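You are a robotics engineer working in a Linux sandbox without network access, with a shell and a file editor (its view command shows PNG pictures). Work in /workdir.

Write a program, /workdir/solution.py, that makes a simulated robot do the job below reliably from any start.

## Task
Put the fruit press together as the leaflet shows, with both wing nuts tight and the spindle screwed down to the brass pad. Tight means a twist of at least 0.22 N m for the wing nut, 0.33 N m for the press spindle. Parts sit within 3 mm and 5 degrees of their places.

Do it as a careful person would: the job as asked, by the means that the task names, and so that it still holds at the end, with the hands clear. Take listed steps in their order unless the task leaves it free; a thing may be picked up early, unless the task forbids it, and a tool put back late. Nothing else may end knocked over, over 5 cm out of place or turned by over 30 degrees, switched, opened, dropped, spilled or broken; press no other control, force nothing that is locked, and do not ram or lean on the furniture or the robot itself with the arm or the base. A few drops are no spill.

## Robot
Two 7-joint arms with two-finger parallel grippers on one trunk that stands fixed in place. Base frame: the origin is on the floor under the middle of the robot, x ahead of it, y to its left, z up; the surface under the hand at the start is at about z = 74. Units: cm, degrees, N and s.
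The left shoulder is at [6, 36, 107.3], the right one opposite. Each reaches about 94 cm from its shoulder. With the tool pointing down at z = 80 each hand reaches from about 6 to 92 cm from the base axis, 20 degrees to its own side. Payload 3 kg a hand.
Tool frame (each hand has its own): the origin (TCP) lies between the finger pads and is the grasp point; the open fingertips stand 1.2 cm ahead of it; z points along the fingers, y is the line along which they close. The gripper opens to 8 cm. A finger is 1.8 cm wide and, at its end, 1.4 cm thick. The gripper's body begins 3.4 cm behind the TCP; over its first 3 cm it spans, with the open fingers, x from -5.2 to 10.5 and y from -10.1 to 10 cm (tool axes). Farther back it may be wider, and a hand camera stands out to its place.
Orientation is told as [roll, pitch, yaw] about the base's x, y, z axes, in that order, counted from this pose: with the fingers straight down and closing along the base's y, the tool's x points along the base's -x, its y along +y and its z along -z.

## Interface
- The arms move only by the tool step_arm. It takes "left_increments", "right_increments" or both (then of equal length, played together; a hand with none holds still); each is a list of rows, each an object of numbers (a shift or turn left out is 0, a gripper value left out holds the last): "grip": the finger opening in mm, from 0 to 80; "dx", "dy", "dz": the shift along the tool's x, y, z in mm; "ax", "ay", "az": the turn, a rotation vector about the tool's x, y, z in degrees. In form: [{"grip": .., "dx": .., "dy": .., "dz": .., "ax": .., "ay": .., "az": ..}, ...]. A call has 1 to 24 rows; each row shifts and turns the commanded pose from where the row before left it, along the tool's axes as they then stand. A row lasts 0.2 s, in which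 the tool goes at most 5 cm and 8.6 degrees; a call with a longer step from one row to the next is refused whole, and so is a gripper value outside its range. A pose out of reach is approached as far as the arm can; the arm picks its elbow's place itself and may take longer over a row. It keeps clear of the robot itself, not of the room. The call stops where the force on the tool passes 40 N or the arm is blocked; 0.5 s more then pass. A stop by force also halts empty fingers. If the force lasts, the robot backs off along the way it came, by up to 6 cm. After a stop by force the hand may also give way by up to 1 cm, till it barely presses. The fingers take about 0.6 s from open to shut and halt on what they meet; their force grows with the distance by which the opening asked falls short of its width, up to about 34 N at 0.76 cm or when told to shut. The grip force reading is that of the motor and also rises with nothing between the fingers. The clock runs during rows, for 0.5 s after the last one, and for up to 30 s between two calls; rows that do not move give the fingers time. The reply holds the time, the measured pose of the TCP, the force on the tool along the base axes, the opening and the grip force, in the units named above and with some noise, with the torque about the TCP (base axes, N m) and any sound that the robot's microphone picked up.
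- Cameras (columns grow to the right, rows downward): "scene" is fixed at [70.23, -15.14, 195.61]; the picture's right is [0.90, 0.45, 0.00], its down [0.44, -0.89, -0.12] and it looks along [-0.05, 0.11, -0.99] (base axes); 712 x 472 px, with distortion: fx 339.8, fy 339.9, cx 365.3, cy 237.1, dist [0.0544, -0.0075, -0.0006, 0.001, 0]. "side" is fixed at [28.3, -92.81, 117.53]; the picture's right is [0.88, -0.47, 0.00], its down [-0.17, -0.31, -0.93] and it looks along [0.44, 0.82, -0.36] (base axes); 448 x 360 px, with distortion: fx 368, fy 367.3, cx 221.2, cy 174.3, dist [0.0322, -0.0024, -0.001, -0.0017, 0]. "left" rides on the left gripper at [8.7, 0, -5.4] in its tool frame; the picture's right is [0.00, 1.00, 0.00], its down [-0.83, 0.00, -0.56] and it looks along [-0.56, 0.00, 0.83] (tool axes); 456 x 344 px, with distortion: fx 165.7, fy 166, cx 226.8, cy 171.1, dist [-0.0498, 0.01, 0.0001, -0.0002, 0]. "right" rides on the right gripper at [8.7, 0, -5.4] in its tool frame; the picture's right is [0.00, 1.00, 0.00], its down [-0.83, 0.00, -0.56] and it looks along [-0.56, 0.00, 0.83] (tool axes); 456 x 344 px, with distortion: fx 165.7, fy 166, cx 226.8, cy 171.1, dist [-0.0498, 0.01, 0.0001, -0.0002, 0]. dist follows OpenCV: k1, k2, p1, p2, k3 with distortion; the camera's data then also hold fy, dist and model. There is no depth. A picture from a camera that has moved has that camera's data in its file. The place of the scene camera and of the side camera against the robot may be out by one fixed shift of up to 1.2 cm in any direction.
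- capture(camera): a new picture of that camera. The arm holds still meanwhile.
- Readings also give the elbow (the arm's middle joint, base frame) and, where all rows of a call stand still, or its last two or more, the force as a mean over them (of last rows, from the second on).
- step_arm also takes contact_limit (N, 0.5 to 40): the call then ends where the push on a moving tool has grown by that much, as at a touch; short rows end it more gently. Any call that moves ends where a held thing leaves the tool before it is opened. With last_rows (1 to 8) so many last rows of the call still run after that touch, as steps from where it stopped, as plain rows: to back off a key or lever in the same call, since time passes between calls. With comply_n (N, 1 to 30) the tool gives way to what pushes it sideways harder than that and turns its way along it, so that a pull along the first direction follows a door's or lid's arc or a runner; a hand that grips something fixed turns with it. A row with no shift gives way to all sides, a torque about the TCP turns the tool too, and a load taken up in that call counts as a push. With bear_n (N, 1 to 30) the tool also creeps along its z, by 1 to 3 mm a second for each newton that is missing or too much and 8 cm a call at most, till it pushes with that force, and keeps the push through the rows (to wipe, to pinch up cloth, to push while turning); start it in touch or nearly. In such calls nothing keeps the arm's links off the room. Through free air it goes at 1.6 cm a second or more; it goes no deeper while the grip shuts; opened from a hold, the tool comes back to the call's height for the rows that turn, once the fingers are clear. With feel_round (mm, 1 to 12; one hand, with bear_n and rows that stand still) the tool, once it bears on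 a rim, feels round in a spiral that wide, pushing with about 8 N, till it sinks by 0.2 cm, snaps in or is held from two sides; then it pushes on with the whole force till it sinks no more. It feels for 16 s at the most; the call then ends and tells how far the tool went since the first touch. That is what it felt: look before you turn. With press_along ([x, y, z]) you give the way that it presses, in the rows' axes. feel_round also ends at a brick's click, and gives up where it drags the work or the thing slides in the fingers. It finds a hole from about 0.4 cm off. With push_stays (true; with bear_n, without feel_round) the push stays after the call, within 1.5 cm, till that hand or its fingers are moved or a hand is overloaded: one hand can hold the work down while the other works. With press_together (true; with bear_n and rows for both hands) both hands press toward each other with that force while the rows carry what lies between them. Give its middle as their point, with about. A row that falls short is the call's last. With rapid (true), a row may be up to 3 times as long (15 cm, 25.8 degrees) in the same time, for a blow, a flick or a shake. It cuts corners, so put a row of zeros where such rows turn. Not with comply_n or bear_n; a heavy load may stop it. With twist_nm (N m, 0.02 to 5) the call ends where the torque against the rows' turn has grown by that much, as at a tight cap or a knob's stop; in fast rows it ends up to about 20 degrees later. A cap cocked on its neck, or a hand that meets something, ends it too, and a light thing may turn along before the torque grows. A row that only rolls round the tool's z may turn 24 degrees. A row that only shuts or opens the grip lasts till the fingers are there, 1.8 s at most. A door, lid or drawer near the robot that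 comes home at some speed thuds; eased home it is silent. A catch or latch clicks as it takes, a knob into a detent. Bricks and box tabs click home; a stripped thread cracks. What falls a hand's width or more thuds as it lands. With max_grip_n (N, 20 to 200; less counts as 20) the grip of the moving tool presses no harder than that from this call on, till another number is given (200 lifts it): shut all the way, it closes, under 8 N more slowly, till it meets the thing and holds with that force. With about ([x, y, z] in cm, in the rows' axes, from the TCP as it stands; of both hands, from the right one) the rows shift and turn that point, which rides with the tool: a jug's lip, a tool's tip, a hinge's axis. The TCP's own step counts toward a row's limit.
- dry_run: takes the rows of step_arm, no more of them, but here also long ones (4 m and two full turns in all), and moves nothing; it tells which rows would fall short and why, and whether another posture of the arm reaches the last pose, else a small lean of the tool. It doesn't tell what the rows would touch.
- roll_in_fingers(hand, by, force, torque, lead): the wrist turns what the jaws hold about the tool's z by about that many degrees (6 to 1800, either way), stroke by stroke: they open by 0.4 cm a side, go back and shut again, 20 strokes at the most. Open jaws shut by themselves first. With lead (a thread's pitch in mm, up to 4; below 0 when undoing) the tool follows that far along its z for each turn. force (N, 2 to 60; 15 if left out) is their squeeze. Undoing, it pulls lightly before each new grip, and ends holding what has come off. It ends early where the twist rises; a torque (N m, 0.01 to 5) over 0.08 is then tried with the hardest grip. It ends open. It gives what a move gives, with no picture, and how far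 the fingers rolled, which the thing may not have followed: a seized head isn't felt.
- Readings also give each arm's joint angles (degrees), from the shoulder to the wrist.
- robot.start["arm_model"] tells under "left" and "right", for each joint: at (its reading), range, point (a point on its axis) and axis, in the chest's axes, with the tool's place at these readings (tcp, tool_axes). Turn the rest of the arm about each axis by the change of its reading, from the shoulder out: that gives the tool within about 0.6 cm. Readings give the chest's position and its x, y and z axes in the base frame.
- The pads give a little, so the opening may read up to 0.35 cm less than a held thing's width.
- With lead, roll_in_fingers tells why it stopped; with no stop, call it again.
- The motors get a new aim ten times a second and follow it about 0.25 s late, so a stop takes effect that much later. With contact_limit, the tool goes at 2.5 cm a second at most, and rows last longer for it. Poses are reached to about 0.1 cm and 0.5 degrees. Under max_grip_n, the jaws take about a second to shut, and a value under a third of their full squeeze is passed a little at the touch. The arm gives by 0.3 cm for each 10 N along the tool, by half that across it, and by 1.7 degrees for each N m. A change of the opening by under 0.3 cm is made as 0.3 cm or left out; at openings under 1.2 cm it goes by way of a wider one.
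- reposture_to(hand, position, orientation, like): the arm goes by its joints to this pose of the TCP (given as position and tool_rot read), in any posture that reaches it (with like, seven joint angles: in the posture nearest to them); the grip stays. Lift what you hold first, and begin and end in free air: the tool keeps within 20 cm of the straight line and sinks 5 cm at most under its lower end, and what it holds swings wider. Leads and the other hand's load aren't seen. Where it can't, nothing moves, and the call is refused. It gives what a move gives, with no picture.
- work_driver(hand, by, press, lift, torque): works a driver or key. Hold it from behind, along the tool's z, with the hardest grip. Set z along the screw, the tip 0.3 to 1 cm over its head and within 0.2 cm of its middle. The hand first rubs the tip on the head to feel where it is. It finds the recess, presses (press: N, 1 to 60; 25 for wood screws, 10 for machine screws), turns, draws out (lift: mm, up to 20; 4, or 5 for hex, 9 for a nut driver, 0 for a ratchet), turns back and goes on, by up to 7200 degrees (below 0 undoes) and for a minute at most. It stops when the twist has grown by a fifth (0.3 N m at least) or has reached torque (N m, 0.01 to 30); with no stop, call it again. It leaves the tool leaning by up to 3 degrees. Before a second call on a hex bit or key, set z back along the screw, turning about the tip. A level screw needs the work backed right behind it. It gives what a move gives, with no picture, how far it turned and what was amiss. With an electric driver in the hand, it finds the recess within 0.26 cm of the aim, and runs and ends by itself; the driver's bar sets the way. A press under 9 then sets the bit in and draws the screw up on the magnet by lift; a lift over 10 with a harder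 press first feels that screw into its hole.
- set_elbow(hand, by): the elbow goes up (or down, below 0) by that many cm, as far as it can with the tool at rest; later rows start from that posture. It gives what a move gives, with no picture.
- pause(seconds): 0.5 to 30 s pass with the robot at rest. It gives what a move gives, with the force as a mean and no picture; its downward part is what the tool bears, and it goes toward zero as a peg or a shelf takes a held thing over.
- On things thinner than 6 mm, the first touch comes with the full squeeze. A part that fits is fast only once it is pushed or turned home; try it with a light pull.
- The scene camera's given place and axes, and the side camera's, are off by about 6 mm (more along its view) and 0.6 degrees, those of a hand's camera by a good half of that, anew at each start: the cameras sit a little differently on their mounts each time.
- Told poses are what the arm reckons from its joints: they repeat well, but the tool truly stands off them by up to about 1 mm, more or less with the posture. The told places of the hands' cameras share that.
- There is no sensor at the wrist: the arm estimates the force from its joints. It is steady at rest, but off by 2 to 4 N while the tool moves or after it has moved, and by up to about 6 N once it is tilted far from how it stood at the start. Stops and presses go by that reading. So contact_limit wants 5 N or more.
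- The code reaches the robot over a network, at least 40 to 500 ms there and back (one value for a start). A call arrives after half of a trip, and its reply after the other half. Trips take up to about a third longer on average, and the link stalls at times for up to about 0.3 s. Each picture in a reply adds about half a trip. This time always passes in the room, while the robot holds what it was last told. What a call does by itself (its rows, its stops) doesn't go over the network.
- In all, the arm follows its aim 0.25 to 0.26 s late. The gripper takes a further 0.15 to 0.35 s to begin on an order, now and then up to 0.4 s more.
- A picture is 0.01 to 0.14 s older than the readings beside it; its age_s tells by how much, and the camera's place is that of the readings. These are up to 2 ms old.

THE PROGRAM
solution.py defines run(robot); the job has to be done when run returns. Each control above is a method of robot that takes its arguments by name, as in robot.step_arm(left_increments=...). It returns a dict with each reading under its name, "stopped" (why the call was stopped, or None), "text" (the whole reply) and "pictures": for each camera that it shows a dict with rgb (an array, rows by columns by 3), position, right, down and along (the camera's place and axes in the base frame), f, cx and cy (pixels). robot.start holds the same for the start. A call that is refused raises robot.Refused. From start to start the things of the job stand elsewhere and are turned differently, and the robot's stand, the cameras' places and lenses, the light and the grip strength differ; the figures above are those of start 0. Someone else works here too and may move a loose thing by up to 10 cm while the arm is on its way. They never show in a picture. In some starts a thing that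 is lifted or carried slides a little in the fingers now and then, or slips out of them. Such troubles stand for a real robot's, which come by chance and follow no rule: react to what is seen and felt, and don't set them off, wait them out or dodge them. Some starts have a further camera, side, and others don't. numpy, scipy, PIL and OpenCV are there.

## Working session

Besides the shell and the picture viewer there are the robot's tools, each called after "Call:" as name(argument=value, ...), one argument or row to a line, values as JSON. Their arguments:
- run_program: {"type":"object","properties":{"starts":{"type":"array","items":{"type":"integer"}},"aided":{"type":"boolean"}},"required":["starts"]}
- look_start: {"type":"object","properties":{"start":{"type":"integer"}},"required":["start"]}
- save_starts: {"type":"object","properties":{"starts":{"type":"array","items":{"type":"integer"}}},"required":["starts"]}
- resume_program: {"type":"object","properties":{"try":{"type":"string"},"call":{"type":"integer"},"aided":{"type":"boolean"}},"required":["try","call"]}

Start 0 reads:
clock: 0.0
left_position: [52.71, 31.29, 101.51]
left_tool_rot: [0.0, 0.0, 0.0]
left_ft_force: [0.0, 0.0, 0.0]
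left_torque: [0.0, 0.0, 0.0]
left_opening: 8.0
left_finger_force: 0.0
left_joint angles: [1.2, -9.3, 4.5, 138.1, 0.9, 51.2, 5.1]
left_elbow: [9.0, 35.28, 139.79]
right_position: [50.99, -19.86, 110.47]
right_tool_rot: [0.0, 0.0, 0.0]
right_ft_force: [0.0, 0.0, 0.0]
right_torque: [0.0, 0.0, 0.0]
right_opening: 8.0
right_finger_force: 0.1
right_joint angles: [12.2, -13.4, 7.0, 128.3, 1.8, 65.0, 18.3]
right_elbow: [6.4, -34.9, 139.9]
chest position: [0.01, 0.01, 107.28]
chest axes: [[1.0, -0.0002, 0.0], [0.0002, 1.0, 0.0], [0.0, 0.0, 1.0]]
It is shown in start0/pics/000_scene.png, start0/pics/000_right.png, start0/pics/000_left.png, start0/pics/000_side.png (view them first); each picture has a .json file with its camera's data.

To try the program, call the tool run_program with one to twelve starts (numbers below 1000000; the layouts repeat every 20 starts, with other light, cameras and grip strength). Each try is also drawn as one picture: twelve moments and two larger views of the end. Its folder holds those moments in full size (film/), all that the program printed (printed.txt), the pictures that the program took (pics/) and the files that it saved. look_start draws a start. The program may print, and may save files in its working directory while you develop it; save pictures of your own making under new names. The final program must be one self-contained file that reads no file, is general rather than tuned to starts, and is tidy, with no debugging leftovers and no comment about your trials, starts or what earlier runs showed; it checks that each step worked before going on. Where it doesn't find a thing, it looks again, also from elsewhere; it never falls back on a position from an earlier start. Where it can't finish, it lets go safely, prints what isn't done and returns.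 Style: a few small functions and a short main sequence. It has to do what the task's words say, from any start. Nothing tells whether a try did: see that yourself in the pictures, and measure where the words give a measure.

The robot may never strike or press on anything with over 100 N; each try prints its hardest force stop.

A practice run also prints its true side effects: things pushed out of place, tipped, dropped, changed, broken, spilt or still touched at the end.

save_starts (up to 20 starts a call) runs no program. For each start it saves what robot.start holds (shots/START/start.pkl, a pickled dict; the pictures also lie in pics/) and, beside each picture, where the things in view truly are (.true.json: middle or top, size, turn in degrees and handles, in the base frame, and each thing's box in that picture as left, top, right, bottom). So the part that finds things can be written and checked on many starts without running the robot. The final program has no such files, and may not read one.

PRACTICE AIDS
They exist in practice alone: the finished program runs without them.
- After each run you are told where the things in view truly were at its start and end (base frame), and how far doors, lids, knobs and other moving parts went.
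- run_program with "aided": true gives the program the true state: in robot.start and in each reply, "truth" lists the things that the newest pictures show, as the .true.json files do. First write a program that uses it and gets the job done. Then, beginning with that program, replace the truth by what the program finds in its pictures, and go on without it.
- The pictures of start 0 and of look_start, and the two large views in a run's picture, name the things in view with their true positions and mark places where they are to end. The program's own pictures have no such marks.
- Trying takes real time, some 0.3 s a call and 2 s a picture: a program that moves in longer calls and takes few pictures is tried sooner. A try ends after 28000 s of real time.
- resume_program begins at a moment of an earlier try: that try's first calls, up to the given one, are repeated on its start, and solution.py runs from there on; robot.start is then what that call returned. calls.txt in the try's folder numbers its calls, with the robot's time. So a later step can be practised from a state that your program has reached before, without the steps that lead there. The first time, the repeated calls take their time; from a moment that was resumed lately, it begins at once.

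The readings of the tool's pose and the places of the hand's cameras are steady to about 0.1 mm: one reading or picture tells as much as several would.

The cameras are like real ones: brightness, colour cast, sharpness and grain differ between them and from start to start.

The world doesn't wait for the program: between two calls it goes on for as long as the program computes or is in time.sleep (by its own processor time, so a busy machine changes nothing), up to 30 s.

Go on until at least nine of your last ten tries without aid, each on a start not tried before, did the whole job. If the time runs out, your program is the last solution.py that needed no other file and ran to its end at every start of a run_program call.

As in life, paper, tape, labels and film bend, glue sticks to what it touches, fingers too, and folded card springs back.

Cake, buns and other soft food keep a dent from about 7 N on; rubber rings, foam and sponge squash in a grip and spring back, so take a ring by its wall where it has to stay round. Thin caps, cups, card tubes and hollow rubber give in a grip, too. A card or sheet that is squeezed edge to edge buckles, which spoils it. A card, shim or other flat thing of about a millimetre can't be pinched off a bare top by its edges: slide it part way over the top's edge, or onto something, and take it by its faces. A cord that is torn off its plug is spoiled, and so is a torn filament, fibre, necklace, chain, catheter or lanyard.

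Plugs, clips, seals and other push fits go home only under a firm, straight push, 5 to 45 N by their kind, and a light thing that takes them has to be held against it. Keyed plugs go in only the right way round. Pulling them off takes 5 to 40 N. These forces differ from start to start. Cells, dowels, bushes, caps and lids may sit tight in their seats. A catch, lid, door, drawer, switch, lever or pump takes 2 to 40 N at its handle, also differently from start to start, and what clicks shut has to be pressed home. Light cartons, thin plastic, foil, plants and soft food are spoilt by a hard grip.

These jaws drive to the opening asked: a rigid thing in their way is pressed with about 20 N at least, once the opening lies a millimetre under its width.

```bash
cd /workdir; ls -laR . | head -60; cat start0/pics/*.json; nproc; free -g; python3 -c "import cv2, scipy, numpy; print(cv2.__version__, scipy.__version__, numpy.__version__)"; python3 --version; pip list 2>/dev/null
```

```text
.:
total 16
drwxr-xr-x  4 agent agent 4096 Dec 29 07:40 .
drwxr-xr-x 22 root  root  4096 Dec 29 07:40 ..
drwxr-xr-x  2 agent agent 4096 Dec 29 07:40 pics
drwxr-xr-x  3 agent agent 4096 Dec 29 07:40 start0

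./pics:
total 8
drwxr-xr-x 2 agent agent 4096 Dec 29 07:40 .
drwxr-xr-x 4 agent agent 4096 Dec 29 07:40 ..

./start0:
total 12
drwxr-xr-x 3 agent agent 4096 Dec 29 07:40 .
drwxr-xr-x 4 agent agent 4096 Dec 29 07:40 ..
drwxr-xr-x 2 agent agent 4096 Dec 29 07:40 pics

./start0/pics:
total 1216
drwxr-xr-x 2 agent agent   4096 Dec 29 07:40 .
drwxr-xr-x 3 agent agent   4096 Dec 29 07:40 ..
-rw-r--r-- 1 agent agent    271 Jan  1  1970 000_left.json
-rw-r--r-- 1 agent agent 218424 Jan  1  1970 000_left.png
-rw-r--r-- 1 agent agent    273 Jan  1  1970 000_right.json
-rw-r--r-- 1 agent agent 223292 Jan  1  1970 000_right.png
-rw-r--r-- 1 agent agent    274 Jan  1  1970 000_scene.json
-rw-r--r-- 1 agent agent 496608 Jan  1  1970 000_scene.png
-rw-r--r-- 1 agent agent    274 Jan  1  1970 000_side.json
-rw-r--r-- 1 agent agent 273848 Jan  1  1970 000_side.png
{"position": [44.08, 31.26, 106.91], "right": [0.0001, 1.0, -0.0005], "down": [0.8273, 0.0002, 0.5618], "along": [0.5618, -0.0005, -0.8273], "f": 165.7, "cx": 226.8, "cy": 171.1, "fy": 166.0, "dist": [-0.0498, 0.01, 0.0001, -0.0002, 0], "model": "radial", "age_s": 0.037}{"position": [42.38, -19.78, 115.75], "right": [0.0005, 1.0, -0.0004], "down": [0.8275, -0.0001, 0.5615], "along": [0.5615, -0.0006, -0.8275], "f": 165.7, "cx": 226.8, "cy": 171.1, "fy": 166.0, "dist": [-0.0498, 0.01, 0.0001, -0.0002, 0], "model": "radial", "age_s": 0.044}{"position": [70.23, -15.14, 195.61], "right": [0.8953, 0.4455, 0.0], "down": [0.4423, -0.8889, -0.1191], "along": [-0.0531, 0.1067, -0.9929], "f": 339.8, "cx": 365.3, "cy": 237.1, "fy": 339.9, "dist": [0.0544, -0.0075, -0.0006, 0.001, 0], "model": "radial", "age_s": 0.045}{"position": [28.3, -92.81, 117.53], "right": [0.8824, -0.4705, 0.0], "down": [-0.167, -0.3133, -0.9348], "along": [0.4398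, 0.8249, -0.3551], "f": 368.0, "cx": 221.2, "cy": 174.3, "fy": 367.3, "dist": [0.0322, -0.0024, -0.001, -0.0017, 0], "model": "radial", "age_s": 0.048}2
               total        used        free      shared  buff/cache   available
Mem:               3           0           3           0           0           3
Swap:              0           0           0
4.12.0 1.16.1 2.3.5
Python 3.13.15
```

View /workdir/start0/pics/000_scene.png

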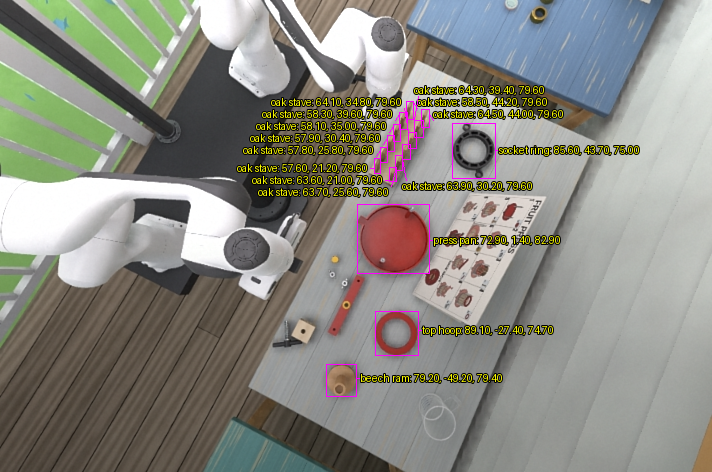

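View /workdir/start0/pics/000_right.png

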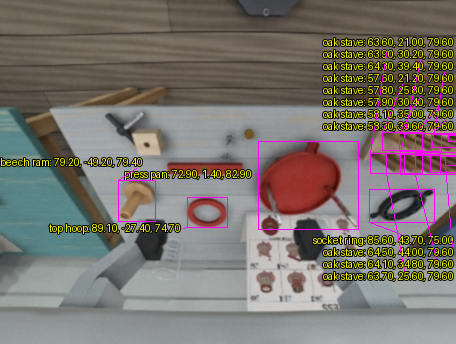

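View /workdir/start0/pics/000_left.png

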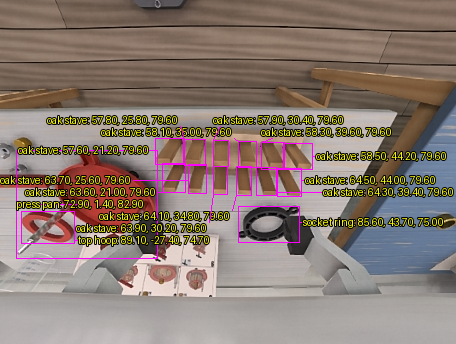

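View /workdir/start0/pics/000_side.png

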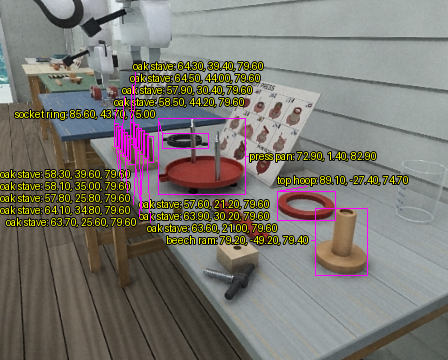

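Call:
save_starts(
  starts=[0,1,2,3,4,5,6,7,8,9,10,11,12,13,14,15,16,17,18,19],
)

```text
shots/0: start.pkl, pics/000_scene.true.json, pics/000_right.true.json, pics/000_left.true.json, pics/000_side.true.json
shots/1: start.pkl, pics/000_scene.true.json, pics/000_right.true.json, pics/000_left.true.json, pics/000_side.true.json
shots/2: start.pkl, pics/000_scene.true.json, pics/000_right.true.json, pics/000_left.true.json, pics/000_side.true.json
shots/3: start.pkl, pics/000_scene.true.json, pics/000_right.true.json, pics/000_left.true.json, pics/000_side.true.json
shots/4: start.pkl, pics/000_scene.true.json, pics/000_right.true.json, pics/000_left.true.json, pics/000_side.true.json
shots/5: start.pkl, pics/000_scene.true.json, pics/000_right.true.json, pics/000_left.true.json, pics/000_side.true.json
shots/6: start.pkl, pics/000_scene.true.json, pics/000_right.true.json, pics/000_left.true.json, pics/000_side.true.json
shots/7: start.pkl, pics/000_scene.true.json, pics/000_right.true.json, pics/000_left.true.json, pics/000_side.true.json
shots/8: start.pkl, pics/000_scene.true.json, pics/000_right.true.json, pics/000_left.true.json, pics/000_side.true.json
shots/9: start.pkl, pics/000_scene.true.json, pics/000_right.true.json, pics/000_left.true.json, pics/000_side.true.json
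shots/10: start.pkl, pics/000_scene.true.json, pics/000_right.true.json, pics/000_left.true.json, pics/000_side.true.json
shots/11: start.pkl, pics/000_scene.true.json, pics/000_right.true.json, pics/000_left.true.json, pics/000_side.true.json
shots/12: start.pkl, pics/000_scene.true.json, pics/000_right.true.json, pics/000_left.true.json, pics/000_side.true.json
shots/13: start.pkl, pics/000_scene.true.json, pics/000_right.true.json, pics/000_left.true.json, pics/000_side.true.json
shots/14: start.pkl, pics/000_scene.true.json, pics/000_right.true.json, pics/000_left.true.json, pics/000_side.true.json
shots/15: start.pkl, pics/000_scene.true.json, pics/000_right.true.json, pics/000_left.true.json, pics/000_side.true.json
shots/16: start.pkl, pics/000_scene.true.json, pics/000_right.true.json, pics/000_left.true.json, pics/000_side.true.json
shots/17: start.pkl, pics/000_scene.true.json, pics/000_right.true.json, pics/000_left.true.json, pics/000_side.true.json
shots/18: start.pkl, pics/000_scene.true.json, pics/000_right.true.json, pics/000_left.true.json, pics/000_side.true.json
shots/19: start.pkl, pics/000_scene.true.json, pics/000_right.true.json, pics/000_left.true.json, pics/000_side.true.json
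```

```bash
cd /workdir; ls -la shots/0 shots/0/pics; cat shots/0/pics/000_scene.true.json; echo; python3 -c "
import pickle
s=pickle.load(open('shots/0/start.pkl','rb'))
for k,v in s.items():
    if k=='pictures':
        for c,p in v.items():
            print(c,{a:(b if a!='rgb' else b.shape) for a,b in p.items()})
    else: print(k,repr(v))
"
```

```text
shots/0:
total 2396
drwxr-xr-x  3 agent agent    4096 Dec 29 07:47 .
drwxr-xr-x 22 agent agent    4096 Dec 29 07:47 ..
drwxr-xr-x  2 agent agent    4096 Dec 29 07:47 pics
-rw-r--r--  1 agent agent 2438627 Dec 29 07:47 start.pkl

shots/0/pics:
total 1188
drwxr-xr-x 2 agent agent   4096 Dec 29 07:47 .
drwxr-xr-x 3 agent agent   4096 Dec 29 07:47 ..
-rw-r--r-- 1 agent agent    271 Jan  1  1970 000_left.json
-rw-r--r-- 1 agent agent 205428 Jan  1  1970 000_left.png
-rw-r--r-- 1 agent agent   2578 Jan  1  1970 000_left.true.json
-rw-r--r-- 1 agent agent    273 Jan  1  1970 000_right.json
-rw-r--r-- 1 agent agent 204855 Jan  1  1970 000_right.png
-rw-r--r-- 1 agent agent   2581 Jan  1  1970 000_right.true.json
-rw-r--r-- 1 agent agent    274 Jan  1  1970 000_scene.json
-rw-r--r-- 1 agent agent 489243 Jan  1  1970 000_scene.png
-rw-r--r-- 1 agent agent   2610 Jan  1  1970 000_scene.true.json
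-rw-r--r-- 1 agent agent    274 Jan  1  1970 000_side.json
-rw-r--r-- 1 agent agent 263279 Jan  1  1970 000_side.png
-rw-r--r-- 1 agent agent   2610 Jan  1  1970 000_side.true.json
{"time_s": 0.0, "things": [{"name": "press pan", "centre": [72.9, 1.4, 82.9], "size": [23.8, 26.1, 17.8], "yaw": -93.0, "tilt": 0, "foot_top_z": [74.0, 91.8], "box": [357, 204, 429, 273]}, {"name": "socket ring", "centre": [85.6, 43.7, 75.0], "size": [21.2, 14.5, 2.0], "yaw": 129.0, "tilt": 0, "foot_top_z": [74.0, 76.0], "box": [452, 123, 495, 178]}, {"name": "oak stave", "centre": [58.5, 44.2, 79.6], "size": [2.4, 1.0, 10.0], "yaw": -92.0, "tilt": 0, "foot_top_z": [74.6, 84.6], "box": [406, 101, 413, 119]}, {"name": "oak stave", "centre": [58.3, 39.6, 79.6], "size": [2.4, 1.0, 10.0], "yaw": -92.0, "tilt": 0, "foot_top_z": [74.6, 84.6], "box": [399, 112, 407, 129]}, {"name": "oak stave", "centre": [58.1, 35.0, 79.6], "size": [2.4, 1.0, 10.0], "yaw": -92.0, "tilt": 0, "foot_top_z": [74.6, 84.6], "box": [393, 124, 400, 141]}, {"name": "oak stave", "centre": [57.9, 30.4, 79.6], "size": [2.4, 1.0, 10.0], "yaw": -92.0, "tilt": 0, "foot_top_z": [74.6, 84.6], "box": [387, 135, 394, 151]}, {"name": "oak stave", "centre": [57.8, 25.8, 79.6], "size": [2.4, 1.0, 10.0], "yaw": -92.0, "tilt": 0, "foot_top_z": [74.6, 84.6], "box": [380, 147, 387, 162]}, {"name": "oak stave", "centre": [57.6, 21.2, 79.6], "size": [2.4, 1.0, 10.0], "yaw": -92.0, "tilt": 0, "foot_top_z": [74.6, 84.6], "box": [374, 158, 380, 173]}, {"name": "oak stave", "centre": [64.5, 44.0, 79.6], "size": [2.4, 1.0, 10.0], "yaw": -92.0, "tilt": 0, "foot_top_z": [74.6, 84.6], "box": [421, 109, 429, 127]}, {"name": "oak stave", "centre": [64.3, 39.4, 79.6], "size": [2.4, 1.0, 10.0], "yaw": -92.0, "tilt": 0, "foot_top_z": [74.6, 84.6], "box": [414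, 120, 423, 137]}, {"name": "oak stave", "centre": [64.1, 34.8, 79.6], "size": [2.4, 1.0, 10.0], "yaw": -92.0, "tilt": 0, "foot_top_z": [74.6, 84.6], "box": [408, 132, 416, 148]}, {"name": "oak stave", "centre": [63.9, 30.2, 79.6], "size": [2.4, 1.0, 10.0], "yaw": -92.0, "tilt": 0, "foot_top_z": [74.6, 84.6], "box": [402, 144, 410, 159]}, {"name": "oak stave", "centre": [63.7, 25.6, 79.6], "size": [2.4, 1.0, 10.0], "yaw": -92.0, "tilt": 0, "foot_top_z": [74.6, 84.6], "box": [395, 155, 402, 170]}, {"name": "oak stave", "centre": [63.6, 21.0, 79.6], "size": [2.4, 1.0, 10.0], "yaw": -92.0, "tilt": 0, "foot_top_z": [74.6, 84.6], "box": [389, 167, 396, 181]}, {"name": "top hoop", "centre": [89.1, -27.4, 74.7], "size": [14.2, 14.2, 1.5], "yaw": 139.0, "tilt": 0, "foot_top_z": [74.0, 75.5], "box": [375, 311, 418, 355]}, {"name": "beech ram", "centre": [79.2, -49.2, 79.4], "size": [9.7, 9.7, 10.8], "yaw": -119.0, "tilt": 0, "foot_top_z": [74.0, 84.8], "box": [326, 364, 356, 396]}]}
stopped None
text 'clock: 0.0\nleft_position: [52.71, 31.29, 101.51]\nleft_tool_rot: [0.0, 0.0, 0.0]\nleft_ft_force: [0.0, 0.0, 0.0]\nleft_torque: [0.0, 0.0, 0.0]\nleft_opening: 8.0\nleft_finger_force: 0.0\nleft_joint angles: [1.2, -9.3, 4.5, 138.1, 0.9, 51.2, 5.1]\nleft_elbow: [9.0, 35.28, 139.79]\nright_position: [50.99, -19.86, 110.47]\nright_tool_rot: [0.0, 0.0, 0.0]\nright_ft_force: [0.0, 0.0, 0.0]\nright_torque: [0.0, 0.0, 0.0]\nright_opening: 8.0\nright_finger_force: 0.1\nright_joint angles: [12.2, -13.4, 7.0, 128.3, 1.8, 65.0, 18.3]\nright_elbow: [6.4, -34.9, 139.9]\nchest position: [0.01, 0.01, 107.28]\nchest axes: [[1.0, -0.0002, 0.0], [0.0002, 1.0, 0.0], [0.0, 0.0, 1.0]]'
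clock 0.0
left_position [52.71, 31.29, 101.51]
left_tool_rot [0.0, 0.0, 0.0]
left_ft_force [0.0, 0.0, 0.0]
left_torque [0.0, 0.0, 0.0]
left_opening 8.0
left_finger_force 0.0
left_joint angles [1.2, -9.3, 4.5, 138.1, 0.9, 51.2, 5.1]
left_elbow [9.0, 35.28, 139.79]
right_position [50.99, -19.86, 110.47]
right_tool_rot [0.0, 0.0, 0.0]
right_ft_force [0.0, 0.0, 0.0]
right_torque [0.0, 0.0, 0.0]
right_opening 8.0
right_finger_force 0.1
right_joint angles [12.2, -13.4, 7.0, 128.3, 1.8, 65.0, 18.3]
right_elbow [6.4, -34.9, 139.9]
chest position [0.01, 0.01, 107.28]
chest axes [[1.0, -0.0002, 0.0], [0.0002, 1.0, 0.0], [0.0, 0.0, 1.0]]
scene {'position': array([ 70.23, -15.14, 195.61]), 'right': array([0.8953, 0.4455, 0.    ]), 'down': array([ 0.4423, -0.8889, -0.1191]), 'along': array([-0.0531,  0.1067, -0.9929]), 'f': 339.8, 'cx': 365.3, 'cy': 237.1, 'fy': 339.9, 'dist': array([ 0.0544, -0.0075, -0.0006,  0.001 ,  0.    ]), 'model': 'radial', 'age_s': 0.045, 'rgb': (472, 712, 3)}
right {'position': array([ 42.38, -19.78, 115.75]), 'right': array([ 5.e-04,  1.e+00, -4.e-04]), 'down': array([ 8.275e-01, -1.000e-04,  5.615e-01]), 'along': array([ 5.615e-01, -6.000e-04, -8.275e-01]), 'f': 165.7, 'cx': 226.8, 'cy': 171.1, 'fy': 166.0, 'dist': array([-0.0498,  0.01  ,  0.0001, -0.0002,  0.    ]), 'model': 'radial', 'age_s': 0.044, 'rgb': (344, 456, 3)}
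left {'position': array([ 44.08,  31.26, 106.91]), 'right': array([ 1.e-04,  1.e+00, -5.e-04]), 'down': array([8.273e-01, 2.000e-04, 5.618e-01]), 'along': array([ 5.618e-01, -5.000e-04, -8.273e-01]), 'f': 165.7, 'cx': 226.8, 'cy': 171.1, 'fy': 166.0, 'dist': array([-0.0498,  0.01  ,  0.0001, -0.0002,  0.    ]), 'model': 'radial', 'age_s': 0.037, 'rgb': (344, 456, 3)}
side {'position': array([ 28.3 , -92.81, 117.53]), 'right': array([ 0.8824, -0.4705,  0.    ]), 'down': array([-0.167 , -0.3133, -0.9348]), 'along': array([ 0.4398,  0.8249, -0.3551]), 'f': 368.0, 'cx': 221.2, 'cy': 174.3, 'fy': 367.3, 'dist': array([ 0.0322, -0.0024, -0.001 , -0.0017,  0.    ]), 'model': 'radial', 'age_s': 0.048, 'rgb': (360, 448, 3)}
arm_model {'left': {'at': [1.22, -9.33, 4.48, 138.08, 0.94, 51.21, 5.05], 'range': [[-164.0, 164.0], [-99.0, 99.0], [-164.0, 164.0], [6.0, 174.0], [-164.0, 164.0], [-33.0, 179.0], [-209.0, 119.0]], 'point': [[6.0, 36.0, 0.0], [6.0, 36.0, 0.0], [0.88, 36.11, 31.18], [8.98, 35.29, 32.52], [43.93, 32.06, 14.9], [43.93, 32.06, 14.9], [52.7, 31.29, 4.2]], 'axis': [[0.0, 0.0, -1.0], [0.0213, 0.9998, 0.0], [0.1621, -0.0035, -0.9868], [0.0983, 0.9951, 0.0127], [-0.7766, 0.0687, 0.6263], [0.0881, 0.9961, -0.0001], [-0.0002, 0.0001, 1.0]], 'slides': [False, False, False, False, False, False, False], 'tcp': [52.7, 31.29, -5.8], 'tool_axes': [[-1.0, 0.0, -0.0002], [0.0, 1.0, -0.0001], [0.0002, -0.0001, -1.0]]}, 'right': {'at': [12.23, -13.43, 7.03, 128.35, 1.79, 65.0, 18.33], 'range': [[-164.0, 164.0], [-99.0, 99.0], [-164.0, 164.0], [6.0, 174.0], [-164.0, 164.0], [-33.0, 179.0], [-209.0, 119.0]], 'point': [[6.0, -36.0, 0.0], [6.0, -36.0, 0.0], [-1.17, -37.56, 30.74], [6.4, -34.88, 32.64], [42.66, -22.6, 23.88], [42.66, -22.6, 23.88], [51.02, -19.84, 13.18]], 'axis': [[0.0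, 0.0, 1.0], [-0.2119, 0.9773, 0.0], [-0.227, -0.0492, 0.9727], [-0.3267, 0.9447, -0.0284], [0.8603, 0.2848, -0.4227], [-0.3143, 0.9493, -0.0001], [0.0, -0.0001, -1.0]], 'slides': [False, False, False, False, False, False, False], 'tcp': [51.01, -19.84, 3.18], 'tool_axes': [[-1.0, 0.0003, 0.0], [0.0003, 1.0, -0.0001], [0.0, -0.0001, -1.0]]}}
```

```bash
cd /workdir; mkdir -p tmp; cat > tmp/mont.py <<'E'
import cv2,sys,numpy as np
def mont(files,cols,scale=1,crop=None,out='tmp/m.png'):
    ims=[]
    for f in files:
        im=cv2.imread(f) if isinstance(f,str) else f
        if crop: im=im[crop[1]:crop[3],crop[0]:crop[2]]
        if scale!=1: im=cv2.resize(im,None,fx=scale,fy=scale,interpolation=cv2.INTER_CUBIC if scale>1 else cv2.INTER_AREA)
        ims.append(im)
    h=max(i.shape[0] for i in ims); w=max(i.shape[1] for i in ims)
    rows=(len(ims)+cols-1)//cols
    M=np.zeros((rows*h,cols*w,3),np.uint8)
    for k,im in enumerate(ims):
        M[k//cols*h:k//cols*h+im.shape[0],k%cols*w:k%cols*w+im.shape[1]]=im
    cv2.imwrite(out,M)
E
python3 -c "
import sys; sys.path.insert(0,'tmp')
from mont import *
mont(['shots/0/pics/000_scene.png'],1,4,(250,80,580,440),'tmp/a.png')
mont(['shots/%d/pics/000_scene.png'%i for i in range(1,7)],2,1,None,'tmp/b.png')
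mont(['shots/0/pics/000_side.png'],1,4,(90,70,400,330),'tmp/c.png')
"
```

```text
(no output)
```

View /workdir/tmp/a.png

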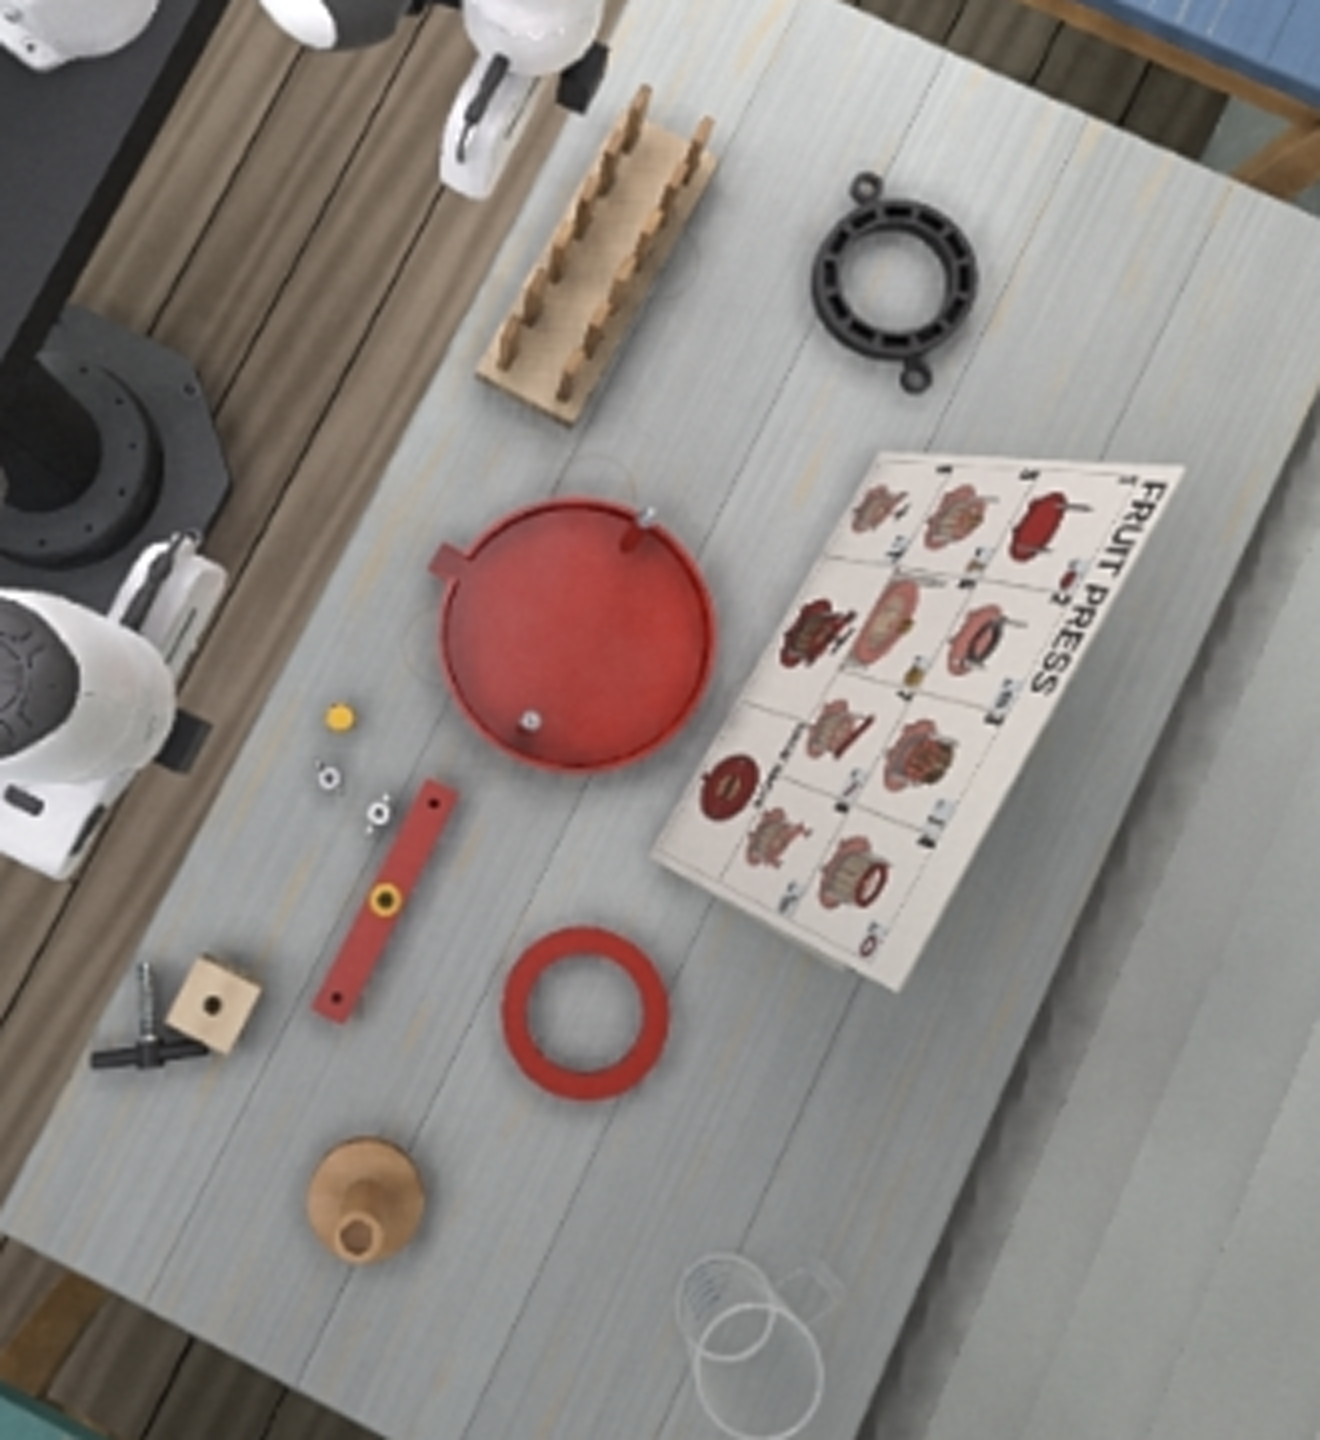

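View /workdir/tmp/b.png

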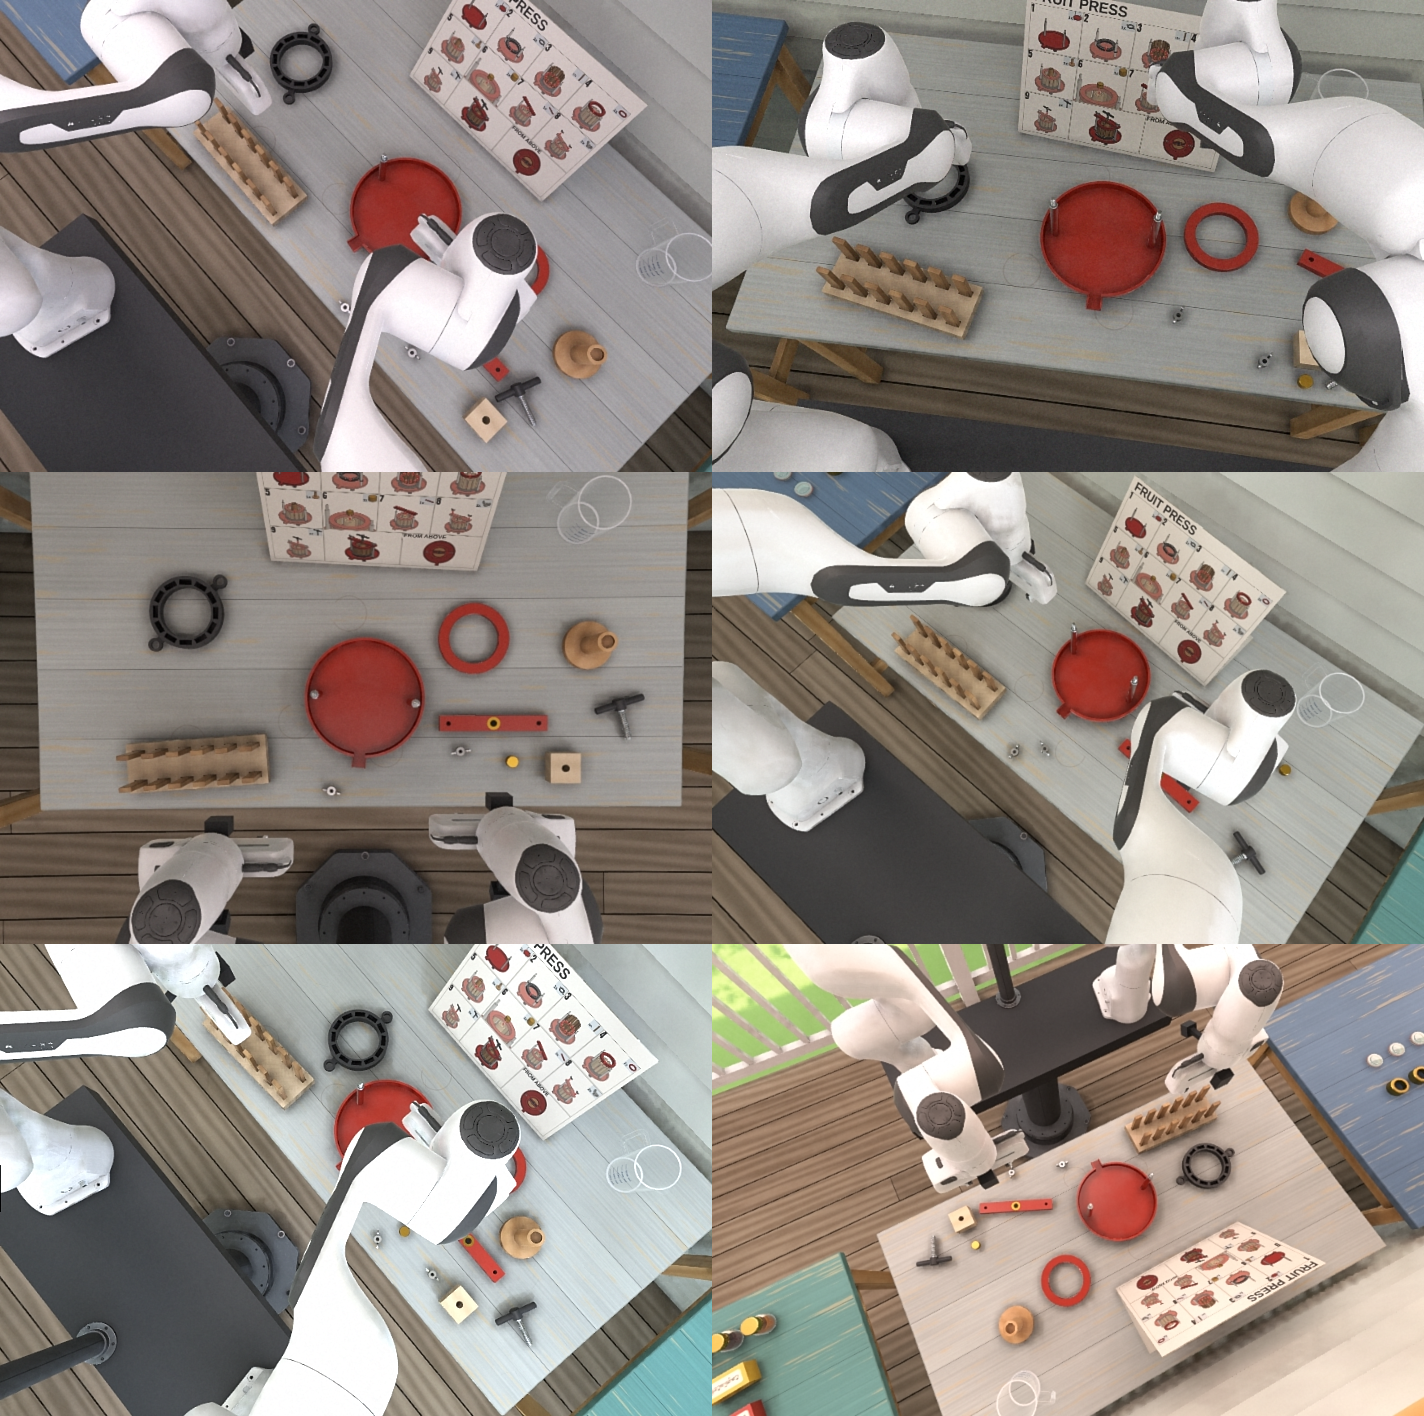

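View /workdir/tmp/c.png

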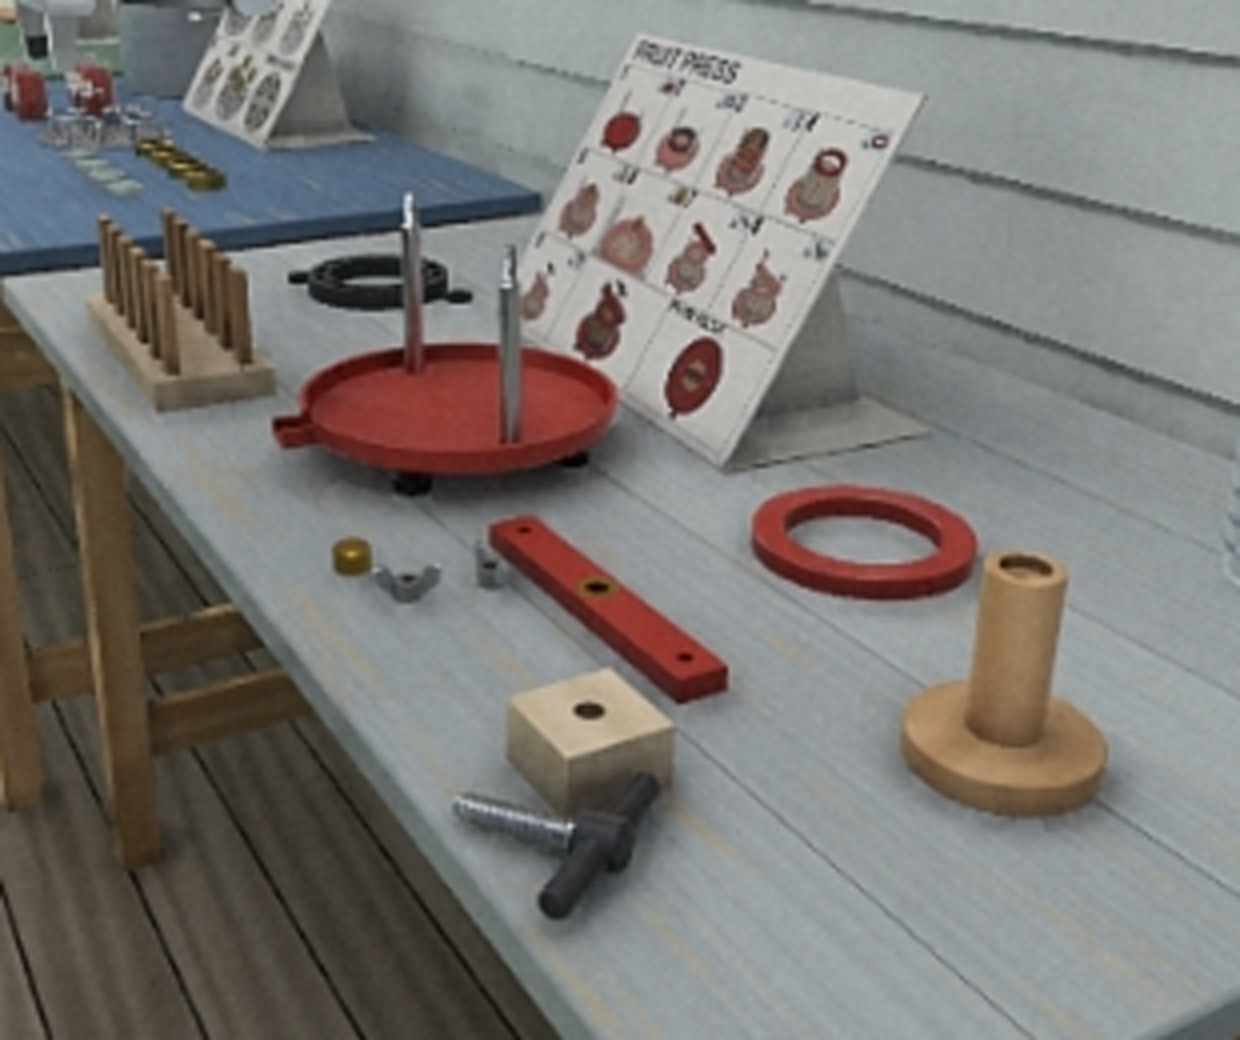

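```bash
cd /workdir; python3 -c "
import sys,json,pickle,glob; sys.path.insert(0,'tmp')
from mont import *
mont(['shots/%d/pics/000_scene.png'%i for i in range(7,13)],2,1,None,'tmp/a.png')
mont(['shots/%d/pics/000_scene.png'%i for i in range(13,20)],2,1,None,'tmp/b.png')
for i in range(20):
    s=pickle.load(open('shots/%d/start.pkl'%i,'rb'))
    T={}
    for f in glob.glob('shots/%d/pics/*.true.json'%i):
        for t in json.load(open(f))['things']:
            T[(t['name'],tuple(t['centre']))]=t
    st=[t for t in T.values() if t['name']=='oak stave']
    c=np.mean([t['centre'] for t in st],0).round(1)
    print(i,'L',s['left_position'],'R',s['right_position'],'cam',s['scene']['position'],s['scene']['f'],s['scene']['rgb'].shape[:2],'hand f',s['left']['f'],s['left']['rgb'].shape[:2], 'chest',s['chest position'])
    print('   staves',len(st),c,st[0]['yaw'],st[0]['size'], '; '.join('%s %s y%d %s'%(t['name'],t['centre'],t['yaw'],t['size']) for t in T.values() if t['name']!='oak stave'))
"
```

```text
Traceback (most recent call last):
  File "<string>", line 14, in <module>
    print(i,'L',s['left_position'],'R',s['right_position'],'cam',s['scene']['position'],s['scene']['f'],s['scene']['rgb'].shape[:2],'hand f',s['left']['f'],s['left']['rgb'].shape[:2], 'chest',s['chest position'])
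                                                                 ~^^^^^^^^^
KeyError: 'scene'
```

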